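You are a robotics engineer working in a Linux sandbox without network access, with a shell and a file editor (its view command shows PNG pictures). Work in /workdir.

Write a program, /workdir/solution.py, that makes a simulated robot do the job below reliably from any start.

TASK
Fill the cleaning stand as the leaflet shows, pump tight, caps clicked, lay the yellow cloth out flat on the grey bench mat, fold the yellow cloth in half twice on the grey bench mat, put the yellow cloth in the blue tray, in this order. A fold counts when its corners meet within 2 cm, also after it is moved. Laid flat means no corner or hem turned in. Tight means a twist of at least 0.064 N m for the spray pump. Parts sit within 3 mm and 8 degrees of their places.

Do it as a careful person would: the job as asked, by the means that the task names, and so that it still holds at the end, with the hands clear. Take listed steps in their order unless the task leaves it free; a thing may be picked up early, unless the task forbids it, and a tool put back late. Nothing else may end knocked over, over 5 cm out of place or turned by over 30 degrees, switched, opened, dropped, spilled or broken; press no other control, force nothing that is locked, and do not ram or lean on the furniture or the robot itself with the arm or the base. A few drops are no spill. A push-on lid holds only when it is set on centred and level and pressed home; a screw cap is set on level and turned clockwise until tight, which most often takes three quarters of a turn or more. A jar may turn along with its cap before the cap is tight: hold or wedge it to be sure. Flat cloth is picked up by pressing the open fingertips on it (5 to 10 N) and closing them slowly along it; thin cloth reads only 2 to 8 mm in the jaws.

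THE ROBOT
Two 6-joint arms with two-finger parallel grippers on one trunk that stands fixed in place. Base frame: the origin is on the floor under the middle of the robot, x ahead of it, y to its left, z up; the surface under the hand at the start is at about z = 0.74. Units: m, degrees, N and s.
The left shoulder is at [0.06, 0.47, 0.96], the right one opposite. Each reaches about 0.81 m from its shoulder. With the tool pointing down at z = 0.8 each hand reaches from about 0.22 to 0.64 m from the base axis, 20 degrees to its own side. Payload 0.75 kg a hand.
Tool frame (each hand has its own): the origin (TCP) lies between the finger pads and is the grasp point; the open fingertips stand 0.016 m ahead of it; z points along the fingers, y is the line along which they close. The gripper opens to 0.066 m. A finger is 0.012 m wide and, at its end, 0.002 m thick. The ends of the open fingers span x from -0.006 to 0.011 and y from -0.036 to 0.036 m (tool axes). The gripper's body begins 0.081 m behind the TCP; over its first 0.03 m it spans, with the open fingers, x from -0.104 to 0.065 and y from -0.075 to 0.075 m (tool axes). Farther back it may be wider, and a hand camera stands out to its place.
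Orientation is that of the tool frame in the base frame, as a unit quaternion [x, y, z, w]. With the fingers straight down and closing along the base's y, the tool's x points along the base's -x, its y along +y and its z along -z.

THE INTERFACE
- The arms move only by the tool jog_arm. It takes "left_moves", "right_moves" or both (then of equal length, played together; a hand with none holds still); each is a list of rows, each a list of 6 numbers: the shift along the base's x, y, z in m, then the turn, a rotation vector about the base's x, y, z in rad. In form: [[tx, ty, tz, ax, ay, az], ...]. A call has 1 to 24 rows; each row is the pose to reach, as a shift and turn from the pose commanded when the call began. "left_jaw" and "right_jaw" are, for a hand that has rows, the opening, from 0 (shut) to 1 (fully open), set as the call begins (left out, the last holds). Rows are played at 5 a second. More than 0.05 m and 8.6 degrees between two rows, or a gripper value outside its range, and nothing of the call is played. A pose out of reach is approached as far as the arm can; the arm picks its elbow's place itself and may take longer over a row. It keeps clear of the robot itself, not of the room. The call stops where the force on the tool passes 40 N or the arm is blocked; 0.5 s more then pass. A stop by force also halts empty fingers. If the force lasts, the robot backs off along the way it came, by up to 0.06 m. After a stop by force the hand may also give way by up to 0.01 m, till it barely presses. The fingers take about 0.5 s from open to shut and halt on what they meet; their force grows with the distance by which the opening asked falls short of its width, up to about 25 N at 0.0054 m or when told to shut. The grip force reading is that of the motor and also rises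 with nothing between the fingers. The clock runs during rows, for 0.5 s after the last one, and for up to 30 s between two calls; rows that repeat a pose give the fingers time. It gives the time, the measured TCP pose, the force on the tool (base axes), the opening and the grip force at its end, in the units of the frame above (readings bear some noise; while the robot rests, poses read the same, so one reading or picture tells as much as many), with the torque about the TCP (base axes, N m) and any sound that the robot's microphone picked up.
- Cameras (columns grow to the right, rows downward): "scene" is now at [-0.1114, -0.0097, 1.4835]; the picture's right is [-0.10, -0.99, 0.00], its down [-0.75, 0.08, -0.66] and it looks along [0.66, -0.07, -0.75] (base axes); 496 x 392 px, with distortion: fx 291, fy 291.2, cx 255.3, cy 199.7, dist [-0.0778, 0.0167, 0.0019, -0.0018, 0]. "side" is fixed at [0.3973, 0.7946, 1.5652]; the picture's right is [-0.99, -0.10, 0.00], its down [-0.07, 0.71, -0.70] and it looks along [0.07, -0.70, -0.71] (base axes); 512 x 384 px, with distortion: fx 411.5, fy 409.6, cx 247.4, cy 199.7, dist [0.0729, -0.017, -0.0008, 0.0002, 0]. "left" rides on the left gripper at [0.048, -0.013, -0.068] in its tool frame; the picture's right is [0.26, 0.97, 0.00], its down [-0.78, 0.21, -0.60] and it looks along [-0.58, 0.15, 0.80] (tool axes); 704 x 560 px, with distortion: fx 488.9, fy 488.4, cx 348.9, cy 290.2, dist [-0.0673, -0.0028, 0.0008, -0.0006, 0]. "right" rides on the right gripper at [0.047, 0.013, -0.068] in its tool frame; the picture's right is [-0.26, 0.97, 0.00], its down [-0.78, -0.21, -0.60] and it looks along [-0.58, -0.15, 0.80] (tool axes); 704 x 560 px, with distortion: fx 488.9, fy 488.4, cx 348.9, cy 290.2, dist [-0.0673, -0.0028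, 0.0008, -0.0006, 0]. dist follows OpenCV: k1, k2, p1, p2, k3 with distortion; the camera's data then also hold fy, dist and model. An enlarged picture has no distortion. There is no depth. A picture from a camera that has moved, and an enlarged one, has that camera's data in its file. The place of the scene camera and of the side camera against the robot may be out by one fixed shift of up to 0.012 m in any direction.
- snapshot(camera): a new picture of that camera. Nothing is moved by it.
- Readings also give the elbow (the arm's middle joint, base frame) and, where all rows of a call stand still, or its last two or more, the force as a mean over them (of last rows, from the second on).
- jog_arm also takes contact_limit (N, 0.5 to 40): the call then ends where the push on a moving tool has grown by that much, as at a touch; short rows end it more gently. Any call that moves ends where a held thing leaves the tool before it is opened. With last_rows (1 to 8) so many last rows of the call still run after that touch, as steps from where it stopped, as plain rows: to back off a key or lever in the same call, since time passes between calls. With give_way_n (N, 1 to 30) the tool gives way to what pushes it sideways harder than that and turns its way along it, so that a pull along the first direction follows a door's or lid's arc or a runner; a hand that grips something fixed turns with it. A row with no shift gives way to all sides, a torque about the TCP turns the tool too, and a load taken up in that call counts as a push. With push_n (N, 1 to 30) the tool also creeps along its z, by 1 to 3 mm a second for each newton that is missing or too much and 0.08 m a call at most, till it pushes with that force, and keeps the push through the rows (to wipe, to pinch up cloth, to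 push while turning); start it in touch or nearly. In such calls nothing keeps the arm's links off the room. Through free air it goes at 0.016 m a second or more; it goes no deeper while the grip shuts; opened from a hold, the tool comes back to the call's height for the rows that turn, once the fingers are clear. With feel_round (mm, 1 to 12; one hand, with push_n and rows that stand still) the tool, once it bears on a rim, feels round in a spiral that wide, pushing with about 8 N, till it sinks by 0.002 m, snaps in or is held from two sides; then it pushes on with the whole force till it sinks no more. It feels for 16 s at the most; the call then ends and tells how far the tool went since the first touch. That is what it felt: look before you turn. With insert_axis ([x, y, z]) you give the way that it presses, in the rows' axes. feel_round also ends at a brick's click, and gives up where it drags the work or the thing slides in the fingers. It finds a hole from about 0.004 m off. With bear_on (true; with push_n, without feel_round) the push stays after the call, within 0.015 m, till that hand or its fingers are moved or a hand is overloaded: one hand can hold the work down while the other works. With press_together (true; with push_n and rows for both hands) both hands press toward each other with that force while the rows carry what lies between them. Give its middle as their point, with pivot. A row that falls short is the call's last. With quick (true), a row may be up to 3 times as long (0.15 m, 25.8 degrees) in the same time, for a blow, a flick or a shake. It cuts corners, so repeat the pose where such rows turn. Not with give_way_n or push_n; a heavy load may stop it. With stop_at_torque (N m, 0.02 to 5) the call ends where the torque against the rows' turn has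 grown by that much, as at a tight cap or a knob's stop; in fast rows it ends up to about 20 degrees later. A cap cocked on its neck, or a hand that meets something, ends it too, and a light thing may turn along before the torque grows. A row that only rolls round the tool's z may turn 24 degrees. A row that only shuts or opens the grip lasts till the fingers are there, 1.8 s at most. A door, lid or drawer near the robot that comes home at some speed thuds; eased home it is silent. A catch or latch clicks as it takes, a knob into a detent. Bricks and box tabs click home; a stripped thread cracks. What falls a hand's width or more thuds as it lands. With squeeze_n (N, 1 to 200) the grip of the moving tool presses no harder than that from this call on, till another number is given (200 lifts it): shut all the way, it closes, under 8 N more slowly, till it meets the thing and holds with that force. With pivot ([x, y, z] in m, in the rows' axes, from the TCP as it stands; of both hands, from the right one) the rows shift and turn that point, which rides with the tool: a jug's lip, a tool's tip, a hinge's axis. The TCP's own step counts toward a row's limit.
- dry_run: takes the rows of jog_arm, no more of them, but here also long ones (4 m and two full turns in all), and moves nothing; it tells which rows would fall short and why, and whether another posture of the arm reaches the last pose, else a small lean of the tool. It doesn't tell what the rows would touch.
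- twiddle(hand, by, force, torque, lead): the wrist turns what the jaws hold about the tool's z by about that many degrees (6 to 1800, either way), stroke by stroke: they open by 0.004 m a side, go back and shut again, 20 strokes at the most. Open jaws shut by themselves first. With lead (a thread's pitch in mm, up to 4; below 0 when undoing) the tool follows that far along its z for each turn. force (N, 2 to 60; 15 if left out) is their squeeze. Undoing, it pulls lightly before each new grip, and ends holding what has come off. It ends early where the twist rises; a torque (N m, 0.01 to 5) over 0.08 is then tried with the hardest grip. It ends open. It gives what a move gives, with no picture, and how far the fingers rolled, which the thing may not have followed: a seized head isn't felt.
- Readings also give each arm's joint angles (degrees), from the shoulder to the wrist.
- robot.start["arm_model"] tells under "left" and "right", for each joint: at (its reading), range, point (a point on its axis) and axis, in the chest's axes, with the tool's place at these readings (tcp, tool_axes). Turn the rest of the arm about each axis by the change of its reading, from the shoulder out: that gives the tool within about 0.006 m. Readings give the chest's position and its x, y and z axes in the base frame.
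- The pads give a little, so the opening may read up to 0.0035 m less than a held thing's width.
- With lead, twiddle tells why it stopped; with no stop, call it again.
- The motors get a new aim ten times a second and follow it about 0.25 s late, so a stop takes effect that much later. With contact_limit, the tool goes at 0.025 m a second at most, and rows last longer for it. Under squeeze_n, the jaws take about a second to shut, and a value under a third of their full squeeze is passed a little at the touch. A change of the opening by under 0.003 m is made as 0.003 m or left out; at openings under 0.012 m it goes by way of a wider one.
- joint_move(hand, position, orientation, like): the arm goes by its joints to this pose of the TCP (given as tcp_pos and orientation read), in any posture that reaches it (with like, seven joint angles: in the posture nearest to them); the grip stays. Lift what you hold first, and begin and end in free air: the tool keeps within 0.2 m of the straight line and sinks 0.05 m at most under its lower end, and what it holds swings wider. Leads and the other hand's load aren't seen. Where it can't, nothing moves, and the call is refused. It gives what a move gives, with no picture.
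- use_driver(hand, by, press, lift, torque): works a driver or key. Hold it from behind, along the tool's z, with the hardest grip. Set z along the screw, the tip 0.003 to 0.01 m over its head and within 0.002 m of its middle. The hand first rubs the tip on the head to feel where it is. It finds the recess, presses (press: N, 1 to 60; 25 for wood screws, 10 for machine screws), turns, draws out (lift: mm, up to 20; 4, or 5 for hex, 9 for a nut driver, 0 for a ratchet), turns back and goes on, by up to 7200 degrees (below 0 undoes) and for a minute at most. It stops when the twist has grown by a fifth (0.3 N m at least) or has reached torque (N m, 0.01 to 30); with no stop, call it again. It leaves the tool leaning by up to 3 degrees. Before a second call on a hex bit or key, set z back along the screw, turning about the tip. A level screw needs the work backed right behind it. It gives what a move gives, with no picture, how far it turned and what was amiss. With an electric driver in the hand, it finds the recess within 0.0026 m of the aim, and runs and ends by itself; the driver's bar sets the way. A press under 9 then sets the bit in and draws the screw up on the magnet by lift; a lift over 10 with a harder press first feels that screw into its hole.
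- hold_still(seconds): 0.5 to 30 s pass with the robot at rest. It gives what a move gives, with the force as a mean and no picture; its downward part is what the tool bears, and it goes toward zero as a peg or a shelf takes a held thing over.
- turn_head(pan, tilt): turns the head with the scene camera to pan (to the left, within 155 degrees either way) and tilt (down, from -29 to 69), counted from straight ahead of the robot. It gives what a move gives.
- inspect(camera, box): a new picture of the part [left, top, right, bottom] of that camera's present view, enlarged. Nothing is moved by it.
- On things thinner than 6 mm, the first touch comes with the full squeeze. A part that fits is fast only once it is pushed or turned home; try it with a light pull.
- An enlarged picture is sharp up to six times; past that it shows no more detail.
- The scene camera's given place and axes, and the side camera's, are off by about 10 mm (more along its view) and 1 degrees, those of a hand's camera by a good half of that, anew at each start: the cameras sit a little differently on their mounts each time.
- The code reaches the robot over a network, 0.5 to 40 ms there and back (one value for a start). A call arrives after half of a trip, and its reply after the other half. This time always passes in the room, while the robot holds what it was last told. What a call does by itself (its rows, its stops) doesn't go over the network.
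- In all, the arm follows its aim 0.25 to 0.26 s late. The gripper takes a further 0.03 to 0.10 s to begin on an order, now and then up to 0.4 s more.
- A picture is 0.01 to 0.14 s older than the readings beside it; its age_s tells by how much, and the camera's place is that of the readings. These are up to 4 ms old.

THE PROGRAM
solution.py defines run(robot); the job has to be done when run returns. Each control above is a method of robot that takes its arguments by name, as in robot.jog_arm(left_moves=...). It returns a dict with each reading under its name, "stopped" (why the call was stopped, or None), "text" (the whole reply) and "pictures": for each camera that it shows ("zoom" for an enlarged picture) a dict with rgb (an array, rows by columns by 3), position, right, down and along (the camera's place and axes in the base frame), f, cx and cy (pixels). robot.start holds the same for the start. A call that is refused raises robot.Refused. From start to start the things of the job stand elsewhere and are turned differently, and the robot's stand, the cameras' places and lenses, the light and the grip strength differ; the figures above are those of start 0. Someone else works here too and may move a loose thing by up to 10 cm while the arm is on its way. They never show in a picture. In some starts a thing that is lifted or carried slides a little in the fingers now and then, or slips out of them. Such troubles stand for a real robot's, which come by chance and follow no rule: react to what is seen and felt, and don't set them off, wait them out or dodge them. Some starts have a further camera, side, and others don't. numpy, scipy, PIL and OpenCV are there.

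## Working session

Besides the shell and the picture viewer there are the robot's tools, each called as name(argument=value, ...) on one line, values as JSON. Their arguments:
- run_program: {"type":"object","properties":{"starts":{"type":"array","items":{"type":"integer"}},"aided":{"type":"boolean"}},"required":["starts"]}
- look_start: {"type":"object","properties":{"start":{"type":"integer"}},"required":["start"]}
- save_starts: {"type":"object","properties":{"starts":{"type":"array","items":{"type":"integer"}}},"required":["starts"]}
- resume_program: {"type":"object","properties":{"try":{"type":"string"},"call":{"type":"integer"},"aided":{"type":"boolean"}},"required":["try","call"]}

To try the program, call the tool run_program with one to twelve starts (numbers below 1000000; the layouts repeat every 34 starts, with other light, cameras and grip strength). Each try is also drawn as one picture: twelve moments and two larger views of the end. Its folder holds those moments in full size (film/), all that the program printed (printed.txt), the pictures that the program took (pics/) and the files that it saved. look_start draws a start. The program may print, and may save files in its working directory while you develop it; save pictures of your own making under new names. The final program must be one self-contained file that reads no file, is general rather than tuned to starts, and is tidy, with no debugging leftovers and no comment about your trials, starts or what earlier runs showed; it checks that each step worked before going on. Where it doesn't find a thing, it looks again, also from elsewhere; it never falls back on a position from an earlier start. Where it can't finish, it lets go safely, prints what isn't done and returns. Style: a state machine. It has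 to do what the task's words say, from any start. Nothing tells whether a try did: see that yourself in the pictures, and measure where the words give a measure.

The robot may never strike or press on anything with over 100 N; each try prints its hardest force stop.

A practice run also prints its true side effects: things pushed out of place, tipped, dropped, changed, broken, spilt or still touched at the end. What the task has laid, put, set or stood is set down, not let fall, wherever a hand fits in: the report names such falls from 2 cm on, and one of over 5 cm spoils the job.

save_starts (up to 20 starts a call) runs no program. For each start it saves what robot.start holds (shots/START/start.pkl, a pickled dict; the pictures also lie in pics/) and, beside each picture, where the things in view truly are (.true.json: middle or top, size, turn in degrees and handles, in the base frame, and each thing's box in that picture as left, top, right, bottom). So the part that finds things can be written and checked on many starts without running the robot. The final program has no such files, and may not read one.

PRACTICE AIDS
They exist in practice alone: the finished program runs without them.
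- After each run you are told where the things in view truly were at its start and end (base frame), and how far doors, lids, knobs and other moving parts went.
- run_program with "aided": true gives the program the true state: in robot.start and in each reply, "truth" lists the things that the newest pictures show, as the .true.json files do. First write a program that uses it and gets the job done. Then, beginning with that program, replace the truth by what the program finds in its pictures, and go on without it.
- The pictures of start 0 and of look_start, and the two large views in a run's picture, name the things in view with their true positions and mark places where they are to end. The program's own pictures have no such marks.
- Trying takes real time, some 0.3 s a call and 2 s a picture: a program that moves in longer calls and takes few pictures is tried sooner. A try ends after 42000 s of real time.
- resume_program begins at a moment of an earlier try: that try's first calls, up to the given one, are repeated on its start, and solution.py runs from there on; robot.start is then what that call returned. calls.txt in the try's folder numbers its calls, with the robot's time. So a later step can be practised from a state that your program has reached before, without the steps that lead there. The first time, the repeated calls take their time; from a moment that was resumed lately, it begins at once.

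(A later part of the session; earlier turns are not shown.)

```bash
cd /workdir; ls; wc -l parts/*
```

```text
dev
out
parts
parts_013
parts_014
parts_015
parts_016
parts_017
pics
runs
shots
solution.py
start0
   210 parts/p00_base.py
    66 parts/p10_kin.py
    80 parts/p20_body.py
   166 parts/p30_calib.py
    62 parts/p31_fingers.py
   201 parts/p40_arm.py
   258 parts/p50_shapes.py
   151 parts/p55_things.py
   192 parts/p60_see.py
   193 parts/p65_bench.py
   142 parts/p70_plan.py
    41 parts/p72_mover.py
   334 parts/p75_stand.py
   120 parts/p80_outline.py
   565 parts/p85_cloth.py
   194 parts/p90_job.py
  2975 total
```

```bash
cd /workdir; cat parts/p00_base.py parts/p40_arm.py
```

```text
"""Fill the cleaning stand, then flatten, fold and put away the yellow cloth.

The program calibrates both arms and the cameras against each other, finds every thing by
fitting its shape to the pictures, and works through the job as a state machine in which
each state checks its own result. Lengths are in metres, angles in radians.
"""
import itertools
from collections import Counter
from contextlib import suppress

import cv2
import numpy as np
from scipy import ndimage
from scipy.optimize import least_squares
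from scipy.spatial import cKDTree
from scipy.spatial.transform import Rotation

MM = 1e-3
DEG = np.pi / 180
UP = np.array([0.0, 0.0, 1.0])
TABLE = 0.74
HANDS = ("left", "right")


class Trouble(Exception):
    """A step did not work out; the state machine looks again and retries it."""


def note(*words):
    """Report progress."""
    print(*words)


def probe(*words):
    pass


# ---------------------------------------------------------------- geometry

def unit(v):
    v = np.asarray(v, float)
    return v / np.maximum(np.linalg.norm(v, axis=-1, keepdims=True), 1e-12)


def length(v):
    return np.linalg.norm(v, axis=-1)


def wrap(angle):
    return (angle + np.pi) % (2 * np.pi) - np.pi


def heading(angle):
    return np.array([np.cos(angle), np.sin(angle), 0.0])


def bearing(v):
    return np.arctan2(v[1], v[0])


def at_height(point, z):
    return np.array([point[0], point[1], z])


def rot_y(a):
    c, s = np.cos(a), np.sin(a)
    return np.array([[c, 0, s], [0, 1, 0], [-s, 0, c]])


def rot_z(a):
    c, s = np.cos(a), np.sin(a)
    return np.array([[c, -s, 0], [s, c, 0], [0, 0, 1]])


def turn(rotvec):
    return cv2.Rodrigues(np.asarray(rotvec, float))[0]


def rotvec_of(matrix):
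    return Rotation.from_matrix(matrix).as_rotvec()


def turn_between(a, b):
    """The shortest rotation that takes direction a to direction b."""
    axis = np.cross(a, b)
    return turn(unit(axis) * np.arctan2(length(axis), np.dot(a, b)))


def angle_between(a, b):
    return np.arctan2(length(np.cross(a, b)), np.dot(a, b))


def across(axis):
    """Two unit vectors at right angles to the axis and to each other."""
    first = unit(np.cross(axis, UP if abs(axis[2]) < 0.9 else [1.0, 0.0, 0.0]))
    return first, np.cross(axis, first)


def frame_along(way):
    return np.c_[(*across(unit(way)), unit(way))]


def tool_down(yaw, tilt=0.0):
    """Fingers down, leaning by tilt toward the heading yaw, along which the camera looks."""
    return rot_z(yaw) @ rot_y(-tilt) @ np.diag([-1.0, 1.0, -1.0])


class Pose:
    """A place p and the axes R, as columns."""

    def __init__(self, p, R):
        self.p = np.array(p, float)
        self.R = np.array(R, float)

    def __mul__(self, other):
        return Pose(self.p + self.R @ other.p, self.R @ other.R)

    def inverse(self):
        return Pose(-self.R.T @ self.p, self.R.T)

    def world(self, points):
        return np.asarray(points) @ self.R.T + self.p

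    def local(self, points):
        return (np.asarray(points) - self.p) @ self.R

    def shifted(self, shift):
        return Pose(self.p + shift, self.R)

    def nudged(self, six):
        """Shifted and turned along its own axes."""
        return self * Pose(six[:3], turn(six[3:]))

    def offset_to(self, other):
        """The shift and the rotation vector that lead to the other pose, in base axes."""
        return np.r_[other.p - self.p, rotvec_of(other.R @ self.R.T)]

    def toward(self, other, share):
        step = self.offset_to(other) * share
        return Pose(self.p + step[:3], turn(step[3:]) @ self.R)


# ---------------------------------------------------------------- pictures

class View:
    """A picture with the camera that took it: its lens, its pose, and the reading that this is based on."""

    def __init__(self, picture, camera, basis, pose):
        self.rgb, self.camera, self.basis, self.pose = picture["rgb"], camera, basis, pose
        self.postures = {}
        self.focal = np.array([picture["f"], picture.get("fy", picture["f"])], float)
        self.centre = np.array([picture["cx"], picture["cy"]], float)
        self.dist = np.array(picture.get("dist", np.zeros(5)), float)
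        self.size = np.array(self.rgb.shape[1::-1])
        self.hidden = np.zeros(self.rgb.shape[:2], bool)
        self.cache = {}

    def project(self, points):
        local = self.pose.local(points)
        flat = local[..., :2] / np.maximum(local[..., 2:], 1e-5)
        if self.dist.any():
            k1, k2, p1, p2, k3 = self.dist
            near = np.clip(flat, -1.1, 1.1)
            x, y = near[..., 0], near[..., 1]
            r2 = x * x + y * y
            gain = r2 * (k1 + r2 * (k2 + r2 * k3))
            flat = flat + np.stack([x * gain + 2 * p1 * x * y + p2 * (r2 + 2 * x * x),
                                    y * gain + 2 * p2 * x * y + p1 * (r2 + 2 * y * y)], -1)
        return flat * self.focal + self.centre

    def undistort(self, pixels):
        flat = (np.asarray(pixels, float) - self.centre) / self.focal
        if not self.dist.any() or not flat.size:
            return flat
        return cv2.undistortPointsIter(flat.reshape(-1, 1, 2), np.eye(3), self.dist, None, None,
                                       (3, 12, 1e-7)).reshape(flat.shape)

    def rays(self, pixels):
        flat = self.undistort(pixels)
        return unit(np.concatenate([flat, np.ones_like(flat[..., :1])], -1) @ self.pose.R.T)

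    def on_level(self, pixels, z):
        """Where the rays through these pixels meet the height z."""
        rays = self.rays(pixels)
        return self.pose.p + rays * ((z - self.pose.p[2]) / np.minimum(rays[..., 2], -0.15))[..., None]

    def shows(self, pixels, margin=0):
        """Which pixels lie in the picture and are not hidden by the robot."""
        inside = ((pixels >= margin) & (pixels <= self.size - 1 - margin)).all(-1)
        return inside & ~self.pick(self.hidden, pixels)

    def pick(self, image, pixels):
        at = np.clip(np.rint(pixels), 0, self.size - 1).astype(int)
        return image[at[..., 1], at[..., 0]]

    def pixel_size(self, point):
        return length(point - self.pose.p) / self.focal[0]


def sample(image, pixels):
    """The image's values at an array (rows, columns, 2) of places between pixels."""
    at = np.ascontiguousarray(pixels, np.float32)
    return cv2.remap(image, at, None, cv2.INTER_LINEAR, borderMode=cv2.BORDER_REPLICATE)


def given_pose(picture):
    u, _, v = np.linalg.svd(np.c_[picture["right"], picture["down"], picture["along"]])
    return Pose(picture["position"], u @ v)


# ---------------------------------------------------------------- moving the arms

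ROW_SHIFT, ROW_TURN, MOST_ROWS = 0.048, 8.3 * DEG, 24
COMPLIANCE = np.array([0.25, 0.14, 0.13, 0.8, 0.8, 5.0]) * DEG  # of each joint, per N m


def straight(hand, start, end, step):
    """Poses on the straight way, turning the way round that the wrist can go."""
    move = start.offset_to(end)
    if length(move[3:]) > 1.5:
        halfway = forward(hand, (inverse(hand, start) + inverse(hand, end)) / 2).R
        move[3:] = min(move[3:], move[3:] - 2 * np.pi * unit(move[3:]),
                       key=lambda way: length(rotvec_of(turn(way / 2) @ start.R @ halfway.T)))
    return [Pose(start.p + move[:3] * s, turn(move[3:] * s) @ start.R) for s in eased(move, step)]


def by_joints(hand, start, end, step):
    """Poses on the way on which all joints turn evenly."""
    first, last = inverse(hand, start), inverse(hand, end)
    move = np.r_[start.offset_to(end)[:3], (last - first)[3:] * 1.2]
    return [forward(hand, first + (last - first) * s) for s in eased(move, step)]


def eased(move, step):
    """The shares of a move that its rows reach; a fast move ends on a short row."""
    rows = max(length(move[:3]) / step, length(move[3:]) / (7.5 * DEG))
    count = max(1, int(np.ceil(rows)))
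    shares = np.arange(1, count + 1) / count
    return np.r_[shares[:-1], 1 - 0.2 / count, 1] if rows > 0.5 and step > 0.015 else shares


def fits_rows(hand, aims):
    """Whether each step between these joint aims is short enough for a row."""
    poses = [forward(hand, aim) for aim in aims]
    steps = np.array([start.offset_to(end) for start, end in zip(poses, poses[1:])])
    return length(steps[:, :3]).max() < ROW_SHIFT and length(steps[:, 3:]).max() < ROW_TURN


class Arm:
    """One arm: where it truly is, and how far its soft, rubbing joints have to be led."""

    def __init__(self, hand, calibration, reply):
        self.hand = hand
        self.calibration = calibration
        self.read(reply)
        self.aim = self.q.copy()
        self.lean = np.zeros(6)
        self.anchored = False

    def read(self, reply):
        self.q = read_joints(self.hand, reply)
        self.width = reply[self.hand + "_grip_width"]
        self.force = np.array(reply[self.hand + "_contact_force"])
        self.torque = np.array(reply[self.hand + "_wrist_torque"])

    @property
    def pose(self):
        return forward(self.hand, self.q + self.calibration.offsets(self.hand))

    def give(self, q):
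        """How far each joint sags under its aim, and the half width of its friction band."""
        _, wrist, tool, axes = chain(self.hand, q)
        lever = (length((wrist - SHOULDER[self.hand])[:2]) + length((tool.p - SHOULDER[self.hand])[:2])) / 2
        hanging = -np.cross(axes[3:5], tool.p - wrist)[:, 2]
        sag = np.array([0, 3.0 * lever - 0.15, 0.4, 1.7 * hanging[0], 1.7 * hanging[1] - 0.05, 0])
        band = np.array([0.2, 0.45 + 1.6 * lever, 0.5, 0.35, 0.3, 0.3])
        return sag * DEG, band * DEG

    def aims_along(self, poses):
        """Joint aims that lead the true tool through the poses."""
        aims, place = [], self.q.copy()
        for pose in poses:
            q = inverse(self.hand, pose) - self.calibration.offsets(self.hand)
            sag, band = self.give(q)
            moves = np.abs(q - place) > 0.25 * DEG
            self.lean = np.where(moves, np.sign(q - place), self.lean * [0.5, 1, 0.8, 0.5, 0.5, 0.5])
            place = np.where(moves, q, place)
            aims.append(q - sag + self.lean * band)
        return aims

    def pushing(self, force):
        """The change of the joints' aims that makes a blocked tool push with that force."""
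        return COMPLIANCE * (force @ jacobian(self.hand, self.q)[:3])


class Cell:
    """The robot with both arms and its cameras."""

    def __init__(self, robot):
        self.robot = robot
        self.calibration = Calibration()
        self.arms = {hand: Arm(hand, self.calibration, robot.start) for hand in HANDS}
        self.lens = dict(robot.start["pictures"])
        self.heard = ""

    def call(self, control, **arguments):
        try:
            reply = getattr(self.robot, control)(**arguments)
        except self.robot.Refused as refusal:
            raise Trouble(f"{control} was refused: {refusal}") from refusal
        for arm in self.arms.values():
            if arm.hand + "_tcp_pos" in reply:
                arm.read(reply)
        self.heard += reply["text"]
        return reply

    def anchor(self, hand, pose):
        """Go there by the joints, through free air; afterwards the commanded pose is known."""
        arm = self.arms[hand]
        aim = arm.aims_along([pose])[-1]
        commanded = forward(hand, aim)
        self.call("joint_move", hand=hand, position=commanded.p.tolist(), like=readings_of(hand, aim).tolist(),
                  orientation=Rotation.from_matrix(commanded.R).as_quat().tolist())
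        arm.aim, arm.anchored = aim, True

    def play(self, aims, jaws=None, **options):
        """Send joint aims, a list for each hand, as rows; returns why the robot stopped, if it did."""
        rows = {hand: [self.arms[hand].aim] for hand in aims}
        for k in range(max(len(own) for own in aims.values())):
            for parts in itertools.count(1):
                legs = {hand: np.linspace(rows[hand][-1], own[min(k, len(own) - 1)], parts + 1) for hand, own in aims.items()}
                if all(fits_rows(hand, leg) for hand, leg in legs.items()):
                    break
            for hand, leg in legs.items():
                rows[hand] += list(leg[1:])
        pending = {hand: own[1:] for hand, own in rows.items()}
        stopped = None
        while any(pending.values()) and not stopped:
            arguments = dict(options)
            for hand in aims:
                arm, batch = self.arms[hand], pending[hand][:MOST_ROWS]
                start = forward(hand, arm.aim)
                arguments[hand + "_moves"] = [start.offset_to(forward(hand, aim)).tolist() for aim in batch]
                if jaws and hand in jaws:
                    arguments[hand + "_jaw"] = float(np.clip(jaws[hand] / JAW_SPAN, 0, 1))
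                arm.aim, pending[hand] = batch[-1], pending[hand][MOST_ROWS:]
            reply = self.call("jog_arm", **arguments)
            stopped = reply["stopped"] or ("a pose was out of reach" if "out of reach" in reply["text"] else None)
        if stopped:
            for hand in aims:
                self.lose_anchor(hand)
        return stopped

    def lose_anchor(self, hand):
        """The robot has changed the arm's aim by itself, to about the one that keeps the arm where it is."""
        arm = self.arms[hand]
        arm.aim, arm.anchored = arm.q - arm.give(arm.q)[0], False

    def follow(self, paths, jaws=None, **options):
        """Lead the hands through lists of true poses."""
        stopped = self.play({hand: self.arms[hand].aims_along(path) for hand, path in paths.items()}, jaws, **options)
        if stopped:
            raise Trouble("the move was stopped: " + stopped)

    def move(self, hand, pose, step=0.04, jaw=None, **options):
        self.move_both({hand: pose}, step, None if jaw is None else {hand: jaw}, **options)

    def move_both(self, poses, step=0.04, jaws=None, **options):
        self.follow({hand: straight(hand, self.arms[hand].pose, pose, step) for hand, pose in poses.items()}, jaws, **options)

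    def grip(self, jaws, rows=1, **options):
        """Stand still while the fingers go to these openings."""
        self.play({hand: [self.arms[hand].aim] * rows for hand in jaws}, jaws, **options)

    def view(self, camera, around=None, margin=0.0):
        """A new picture, or the part of it around some points, enlarged, with a margin in metres."""
        if around is None:
            picture = self.lens[camera] = self.call("snapshot", camera=camera)["pictures"][camera]
        else:
            whole, points = self.placed(camera, self.lens[camera]), np.reshape(around, (-1, 3))
            pixels = whole.project(points)
            half = np.ptp(pixels, axis=0) / 2 + margin / whole.pixel_size(points.mean(0))
            half = whole.size * np.clip((half / whole.size).max(), 1 / 12, 0.5)
            middle = np.clip((pixels.min(0) + pixels.max(0)) / 2, half, whole.size - half)
            box = np.rint(np.r_[middle - half, middle + half]).astype(int).tolist()
            picture = self.call("inspect", camera=camera, box=box)["pictures"]["zoom"]
        view = self.placed(camera, picture)
        view.postures = {hand: (arm.q, arm.width) for hand, arm in self.arms.items()}
        self.hide_arms(view)
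        return view

    def placed(self, camera, picture):
        basis = given_pose(picture) if camera == "scene" else self.arms[camera].q
        return View(picture, camera, basis, self.calibration.camera_pose(camera, basis))

    def hide_arms(self, view):
        pieces = []
        for hand, (q, width) in view.postures.items():
            pieces += arm_pieces(hand, q + self.calibration.offsets(hand), width)[:6 if hand == view.camera else None]
        hide_pieces(view, pieces)


def looking_at(hand, place, yaw, target):
    """The tool pose at this place whose camera has the target between and above the fingers."""
    pose = Pose(place, tool_down(yaw))
    for _ in range(3):
        camera = pose * CAMERA_MOUNT[hand]
        pose.R = turn_between(camera.R @ unit([0, -0.08, 1]), unit(target - camera.p)) @ pose.R
    return pose
```

```bash
cd /workdir; cat parts/p55_things.py parts/p65_bench.py
```

```text
# ---------------------------------------------------------------- the things of the job

class Rest:
    """A way in which a thing may rest on the table, with the spots of colour that it then shows.

    A spot is (x, y, z, radius, colour) in mm, before the thing is turned to one of its yaws; the
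    radius brings the spot round to the side that faces the camera. Blanks are spots just beside
    the thing, which lack its first colour.
    """

    def __init__(self, pose, spots, blanks, yaws=(0,)):
        self.pose, self.spots, self.yaws = pose, spots, np.array(yaws) * DEG
        self.blanks = [(x, y, *spots[0][2:]) for x, y in blanks]


def around(reach):
    return [(reach, 0), (-reach, 0), (0, reach), (0, -reach)]


def standing(shape, bands, foot=0):
    spots = [(0, 0, foot + z, radius, colour) for radius, z, colour in bands]
    return Rest(Pose(UP * foot * MM, np.eye(3)), spots, around(shape.radius / MM + 12))


def in_block(shape, bands):
    return standing(shape, bands, HOLE_FLOOR / MM)


def upside_down(shape, bands):
    return Rest(Pose(UP * shape.height, rot_y(np.pi)), standing(shape, bands).spots, around(shape.radius / MM + 12))


def lying(shape, bands, pitch=0):
    R = rot_y((90 + pitch) * DEG)
    lowest = (shape.profile[:, 1] * R[2, 2] - shape.profile[:, 0] * np.cos(pitch * DEG)).min()
    pose = Pose([-bands[0][1] * MM, 0, -lowest], R)
    spots = [(*(pose.world(UP * z * MM) / MM), 0, colour) for _, z, colour in bands]
    return Rest(pose, spots, around(shape.radius / MM + 12)[2:], range(0, 360, 10))


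def head_down(shape, bands):
    return lying(shape, bands, 4)


class Part:
    """A loose part: its shape, its bands of colour as (radius, height, colour), and its rests, the likeliest first.

    Each grip is (height on the part, distance ahead of the TCP) in mm; only the first serves for mounting it.
    Under its squeeze, a soft part keeps only a share of its width.
    """

    def __init__(self, shape, bands, rests, grips, squeeze, share=1.0):
        self.shape, self.bands, self.squeeze = shape, bands, squeeze
        self.held_shape = Squeezed(shape, share)
        self.rests = [rest(shape, bands) for rest in rests]
        self.grips = np.array(grips) * MM
        self.skin = shape.skin()


class Grip:
    """A hold on a part, with the fingers leaning off its axis; held is the part's pose in the tool's axes."""

    def __init__(self, name, lean, height, ahead, aside=0.003):
        self.name, self.part, self.height = name, PARTS[name], height
        self.width = 2 * self.part.shape.radius_at(height)
        R = rot_y(np.pi + lean)
        self.held = Pose([aside, 0, ahead] - R[:, 2] * height, R)

    def opening(self, gap):
        return min(self.width + gap, JAW_SPAN)


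HOLE_FLOOR = 4 * MM
PARTS = {
    "dust blower": Part(
        Turned([(14.3, 0), (14.8, 1), (14.8, 21.4), (20, 32.4), (22.8, 43.6), (21.8, 55.4), (15.6, 67.4),
                (6.4, 76.5), (5.4, 78.4), (4.7, 86.1), (2.4, 92.2), (1.6, 118)], [(5.4, 78.4)]),
        [(22, 48, "orange"), (14.8, 12, "orange"), (12, 70, "orange"), (4, 86, "dark")],
        (standing, lying), grips=[(46, 7)], squeeze=10, share=0.905),
    "dust brush": Part(
        Turned([(6.7, 0), (6.7, 84.4), (8.3, 99.4), (8, 106.2), (4.2, 110)], [(6.7, 70), (6.7, 84.4)]),
        [(6.7, 40, "red"), (6.7, 60, "red"), (8, 98, "dark")],
        (in_block, lying), grips=[(60, 6)], squeeze=18),
    "green cap": Part(
        Turned([(12.6, 0), (12.6, 15), (11.8, 16)], [(11.8, 16)], 1.5),
        [(0, 15, "green"), (12.6, 7, "green")],
        (standing, lying, upside_down), grips=[(9.5, 11)], squeeze=20),
    "blue cap": Part(
        Turned([(11, 0), (11, 19.1), (9.5, 21.5)], [(9.5, 21.5)], 1.5),
        [(0, 20, "blue"), (11, 9, "blue")],
        (standing, lying, upside_down), grips=[(12.5, 10)], squeeze=20),
    "spray bottle": Part(
        Turned([(15.8, 0), (16.8, 1), (16.8, 61.2), (16.6, 63.6), (14.4, 68.4), (8.5, 71.8), (8.5, 81.6)],
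               [(16.8, 25.4), (16.8, 59.2), (6.2, 81.6)]),
        [(16.8, 34, "navy"), (16.8, 52, "navy"), (13, 69, "white")],
        (standing, lying), grips=[(48, 5)], squeeze=15),
    "spray pump": Part(
        Turned([(1.3, 0), (1.3, 45), (3.6, 48.5), (3.6, 58.5), (11.2, 58.5), (11.2, 70.5), (9, 72), (9, 76),
                (6.6, 76.5), (6.6, 88.5)], spacing=1.5),
        [(11.2, 66, "black"), (11.2, 61, "black"), (6.6, 83, "white")],
        (head_down,), grips=[(64.5, 10), (84, 12.5)], squeeze=20),
    "swab tube": Part(
        Turned([(11.7, 0), (12.2, 0.7), (12.2, 66.8), (10.8, 67.8), (10.8, 75)], [(12.2, 29.2), (12.2, 59)]),
        [(0, 75, "white"), (12.2, 14, "dim")],
        (standing, lying), grips=[(52, 6)], squeeze=15),
}

# Where each part goes, in the leaflet's order: on what, how high on it, and the height of the rim that it passes.
MOUNTS = {"spray bottle": ("stand", 4, 26.5), "spray pump": ("spray bottle", 20, 81.6),
          "blue cap": ("spray pump", 71, 88.5), "dust brush": ("stand", 4, 26.5), "swab tube": ("stand", 4, 26.5),
          "green cap": ("swab tube", 66.5, 75), "dust blower": ("stand", 4, 26.5)}
HOLES = {"spray bottle": (-62.3, 4.4, 17.5), "dust brush": (-14, 4.4, 7.2),
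         "swab tube": (22, 4.4, 12.4), "dust blower": (68.2, 4.4, 15.3)}
UNTURNED = Pose(np.zeros(3), np.eye(3))
FIXTURES = {
    "stand": (Slab((200, 67, 26.5), 5, list(HOLES.values())),
              Rest(UNTURNED, [(x, y, 26, 0, "dark") for x in range(-90, 91, 36) for y in (-20, 0, 25)],
                   [(x, y) for x in (-80, 0, 80) for y in (-70, 45)] + [(x, y) for x in (-114, 114) for y in (-15, 15)],
                   range(-126, -53, 3))),
    "block": (Slab((110, 48, 24), 4),
              Rest(UNTURNED, [(x, y, 22, 0, "wood") for x in (-46, 0, 46) for y in (-16, 16)],
                   [(x, y) for x in (-40, 40) for y in (-50, 50)] + [(-70, 0), (70, 0)], range(-180, 0, 5))),
    "tray": (Tray((210, 210, 22), 14, spacing=6),
             Rest(UNTURNED, [(x, y, 14, 0, "blue") for x in (-88, 0, 88) for y in (-88, 0, 88)],
                  around(124), range(-45, 45, 5))),
}
POST = Turned([(11, 0), (11, 64)])
LEAFLET, LEAFLET_LEAN = Slab((282, 420, 4), 0, spacing=12), 20 * DEG


def seat_of(name, base):
    """The pose of a part that is mounted on its base."""
    return base.pose * Pose(np.r_[HOLES.get(name, (0, 0))[:2], MOUNTS[name][1]] * MM, np.eye(3))


def entry_of(name):
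    """How far a part goes in, from the rim to its seat."""
    return (MOUNTS[name][2] - MOUNTS[name][1]) * MM


def sits_right(name, thing, seat):
    """Whether the part is in its seat; the pump sits loosely, and may lean, till it is screwed on."""
    off = thing.point(entry_of(name)) - seat.world(UP * entry_of(name))
    slack, lean = (2, 25 * DEG) if name == "spray pump" else (1, 7 * DEG)
    return max(length(off[:2]) / 0.004, off[2] / 0.005) < slack and angle_between(thing.pose.R[:, 2], UP) < lean


def wobble(shift, rise, tilt):
    return twists(np.diag([shift, shift, rise]), np.eye(3)[:2] * tilt)


# ---------------------------------------------------------------- the bench

PARKED = {"left": Pose([0.22, 0.56, 1.05], tool_down(0)), "right": Pose([0.24, -0.52, 1.05], tool_down(0))}
# Viewpoints round the stand: x from the stand, y, z and the hand's yaw in degrees.
VIEWPOINTS = {"left": [(-0.20, 0.46, 0.97, -50), (-0.30, 0.34, 1.03, -80), (-0.26, 0.17, 0.96, -5),
                       (-0.08, 0.10, 0.96, 60), (-0.07, 0.34, 0.99, -55)],
              "right": [(-0.07, -0.12, 0.96, 40), (-0.08, -0.12, 1.08, 120), (-0.07, -0.30, 0.96, 120),
                        (-0.23, -0.30, 1.02, 30), (-0.29, -0.14, 0.98, 70)]}
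PLATFORM_EDGE = np.array([0.178, 0.862])  # x and z of the upper front edge of the robot's body
IN_REACH = np.min([length((CELLS - SHOULDER[hand])[..., :2]) for hand in HANDS], 0) < 0.76


class Bench:
    """Where the things on the bench are, and how much room there is between them."""

    def __init__(self, cell):
        self.cell = cell
        self.things = {}
        self.mounted = set()
        self.mat = np.ones(CELLS.shape[:2], bool)
        self.heap = np.zeros(CELLS.shape[:2])

    def survey(self):
        """Look round the stand with all cameras, calibrate them, and find everything."""
        cell = self.cell
        cell.call("turn_head", pan=3, tilt=50)
        wide = cell.view("scene")
        guesses = likely_poses(FIXTURES["stand"][1], [wide], find_mat([wide]), 1)
        if not guesses:
            raise Trouble("the stand is not in sight")
        stand = guesses[0][1].p + UP * 0.03
        views = [cell.view("scene", stand + [-0.1, 0, 0], 0.27), cell.view("scene", stand + [0.1, -0.04, 0.08], 0.22)]
        views += self.look_round(stand)
        support = cell.calibration.solve(views)
        if any(sum(count >= 12 for view, count in zip(views, support) if view.camera == camera) < least
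               for camera, least in (("scene", 1), ("left", 3), ("right", 3))):
            raise Trouble("the cameras do not see enough of the same features")
        wide.pose = cell.calibration.camera_pose("scene", wide.basis)
        for view in views + [wide]:
            cell.hide_arms(view)
        self.mat = find_mat([wide])
        self.things = {"leaflet": find_leaflet(cell.calibration.landmarks, at_height(stand, TABLE), self.mat, wide)}
        views += self.overview()
        for name in list(FIXTURES) + list(PARTS):
            if not self.locate(name, views) and name in ("stand", "tray"):
                raise Trouble(f"the {name} is not in sight")

    def look_round(self, target):
        """Pictures of a place from both hands' cameras, taken from all sides."""
        cell, views = self.cell, []
        for spots in zip(*VIEWPOINTS.values()):
            cell.move_both({hand: looking_at(hand, [min(target[0], 0.62) + x, y, z], yaw * DEG, target + [0.02, 0, 0.02])
                            for hand, (x, y, z, yaw) in zip(VIEWPOINTS, spots)}, 0.045, dict.fromkeys(HANDS, JAW_SPAN))
            views += [cell.view(hand) for hand in HANDS]
        cell.move_both(PARKED, 0.045)
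        return views

    def mat_point(self, ahead, right):
        """The point of the mat that far from its near left corner."""
        cells = CELLS[self.mat]
        return np.array([cells[:, 0].min() + ahead, cells[:, 1].max() - right, TABLE])

    def overview(self):
        """Enlarged pictures of the whole mat; they also tell where the cloth lies."""
        views = [self.cell.view("scene", self.mat_point(0.21, right), 0.2) for right in (0.17, 0.46, 0.72)]
        self.mark_cloth(views)
        return views

    def mark_cloth(self, views):
        cloth = ndimage.binary_opening(votes(views, CELLS, 8, 0, "yellow") > 0.4)
        self.heap = np.minimum(0.006 * cloth + ndimage.distance_transform_edt(cloth) * CELL, 0.055)

    def open_cells(self, but):
        """The cells on and beside the mat on which no other thing is known to stand."""
        allowed = ndimage.binary_dilation(self.mat, iterations=4) & IN_REACH
        for name, thing in self.things.items():
            if name == "leaflet":
                local = thing.pose.local(CELLS)
                allowed &= (local[..., 2] > 0) | (np.abs(local[..., 1]) > LEAFLET.size[1] / 2)
            elif name != but and {name, but} - {"block", "post", "dust brush"}:
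                allowed &= ~ndimage.binary_fill_holes(thing.distance(CELLS + UP * 0.011) < 0.004)
        return allowed

    def others(self, *but):
        return [thing for name, thing in self.things.items() if name not in but]

    def locate(self, name, views):
        """Search the views for a thing, in each way that it may rest; returns whether it was found."""
        shape, *rests = FIXTURES[name] if name in FIXTURES else (PARTS[name].shape, *PARTS[name].rests)
        allowed, matches = self.open_cells(name), []
        for rest in rests:
            colour, edges, thing = search(shape, rest, views, allowed, self.others(name, "post"))
            if colour > 0.2 and edges > 0.33 or name == "tray" and colour > 0.4:
                matches.append((edges * colour ** 0.3, thing))
                if edges > 0.6:
                    break
        if not matches:
            self.things.pop(name, None)
            return False
        thing = self.things[name] = max(matches, key=lambda match: match[0])[1]
        if name == "dust brush" and "block" in self.things and "post" not in self.things:
            block = self.things["block"].pose.p
            self.things["post"] = Thing(POST, Pose(at_height(2 * block - thing.pose.p, TABLE), np.eye(3)))
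        return True

    def find_again(self, name):
        """Search for a thing round its last place; where it is hidden or found about there, it counts as unmoved."""
        known = self.things[name]
        found = self.locate(name, [self.cell.view("scene", known.pose.p, 0.25)])
        if not found or length(self.things[name].pose.p - known.pose.p) < 0.008:
            self.things[name] = known

    def forget(self, name):
        self.things.pop(name, None)
        self.mounted.discard(name)

    def on_seat(self, name, seat, more_views=()):
        """The part, as the cameras see it on or about its seat, and the share of its edges that show."""
        views = list(more_views) + [self.cell.view("scene", seat.p + UP * 0.04, 0.07)]
        thing, others, axis = Thing(PARTS[name].shape, seat), self.others(name), seat.R[:, 2]
        take_best(thing, views, twists(np.outer(np.arange(-8 if name == "spray pump" else -2, 9) * MM, axis)), others)
        edges = fit_edges(thing, views, wobble(1 * MM, 1.5 * MM, 2.5 * DEG), others)
        if edges < 0.6:
            other, leans = Thing(thing.shape, seat), np.arange(-24, 25, 4)[:, None] * DEG
            take_best(other, views, grid_of(twists(np.outer(np.arange(0, 26, 3) * MM, axis)), *(
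                twists(turns=leans * way, about=axis * entry_of(name)) for way in np.eye(3)[:2])), others, 2 * MM)
            rival = fit_edges(other, views, wobble(2 * MM, 2 * MM, 3 * DEG), others)
            if rival > edges + 0.08:
                thing, edges = other, rival
        return thing, edges

    def seat(self, name):
        return seat_of(name, self.things[MOUNTS[name][0]])

    def is_by_seat(self, name):
        return MOUNTS[name][0] in self.mounted | {"stand"} and length(self.things[name].pose.p - self.seat(name).p) < 0.03

    def locate_on_seat(self, name, views):
        """Look whether a part is on its seat, be it ever so badly."""
        if MOUNTS[name][0] not in self.mounted | {"stand"}:
            return False
        thing, edges = self.on_seat(name, self.seat(name))
        note("  on seat", name, edges, colour_share(name, thing, views, self.others()))
        if edges < 0.58 or (colour_share(name, thing, views, self.others()) or 0) < 0.25:
            return False
        self.things[name] = thing
        if sits_right(name, thing, self.seat(name)):
            self.mounted.add(name)
        return True

    def refresh_fixtures(self, views):
        """Search for the stand and the block where they no longer show; what they bear goes along with them."""
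        for name, riders in (("stand", self.mounted), ("block", {"post"})):
            known = self.things.get(name)
            if known and fit_edges(Thing(known.shape, known.pose), views, table_freedom(known, 2 * MM), self.others(name)) < 0.4:
                riders = {rider: self.things.pop(rider) for rider in riders & self.things.keys()}
                self.locate(name, views)
                move = self.things.setdefault(name, known).pose * known.pose.inverse()
                note("  fixture", name, known.pose.offset_to(self.things[name].pose) * 1e3)
                self.things.update({rider: Thing(thing.shape, move * thing.pose) for rider, thing in riders.items()})

    def refresh(self, more_views=()):
        """Check that the things are where they were, and search for those that are not."""
        views = self.overview() + list(more_views)
        self.refresh_fixtures(views)
        for name in [name for name in PARTS if name in self.things and name not in self.mounted]:
            thing, others = Thing(PARTS[name].shape, self.things[name].pose), self.others(name)
            share = colour_share(name, thing, views, others)
            if share is not None and share < 0.3 and fit_edges(thing, views, table_freedom(thing, 2 * MM), others) < 0.45:
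                del self.things[name]
        for name in PARTS:
            if name not in self.things and not self.locate_on_seat(name, views):
                self.locate(name, views)

    def room(self, points, ignore=()):
        """How far each of the points keeps from the things and the robot's body."""
        heap = cell_values(self.heap, points) * ("cloth" not in ignore)
        room = np.where(heap > 0, np.maximum(points[:, 2] - TABLE - heap, 0.004), 1.0)
        room = np.minimum(room, length(np.maximum(points[:, ::2] - PLATFORM_EDGE, 0)))
        for name, thing in self.things.items():
            if name not in ignore:
                room = np.minimum(room, thing.distance(points))
        return room

    def arm_room(self, hand, pose, width, ignore=()):
        """How far the arm keeps from everything; the fingers may come nearer than the rest, and reach the table."""
        points = arm_skin(hand, pose, width)
        fingers, rest = points[:len(FINGER_SKIN)], points[len(FINGER_SKIN):]
        rest = rest[(rest[:, 2] < TABLE + 0.18) | (self.things["leaflet"].distance(rest) < 0.05)]
        room = min(self.room(fingers, ignore).min(), 3 * (fingers[:, 2].min() - TABLE) + 0.008)
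        return min(room, self.room(rest, ignore).min() - 0.006, rest[:, 2].min() - TABLE - 0.01) if len(rest) else room
```

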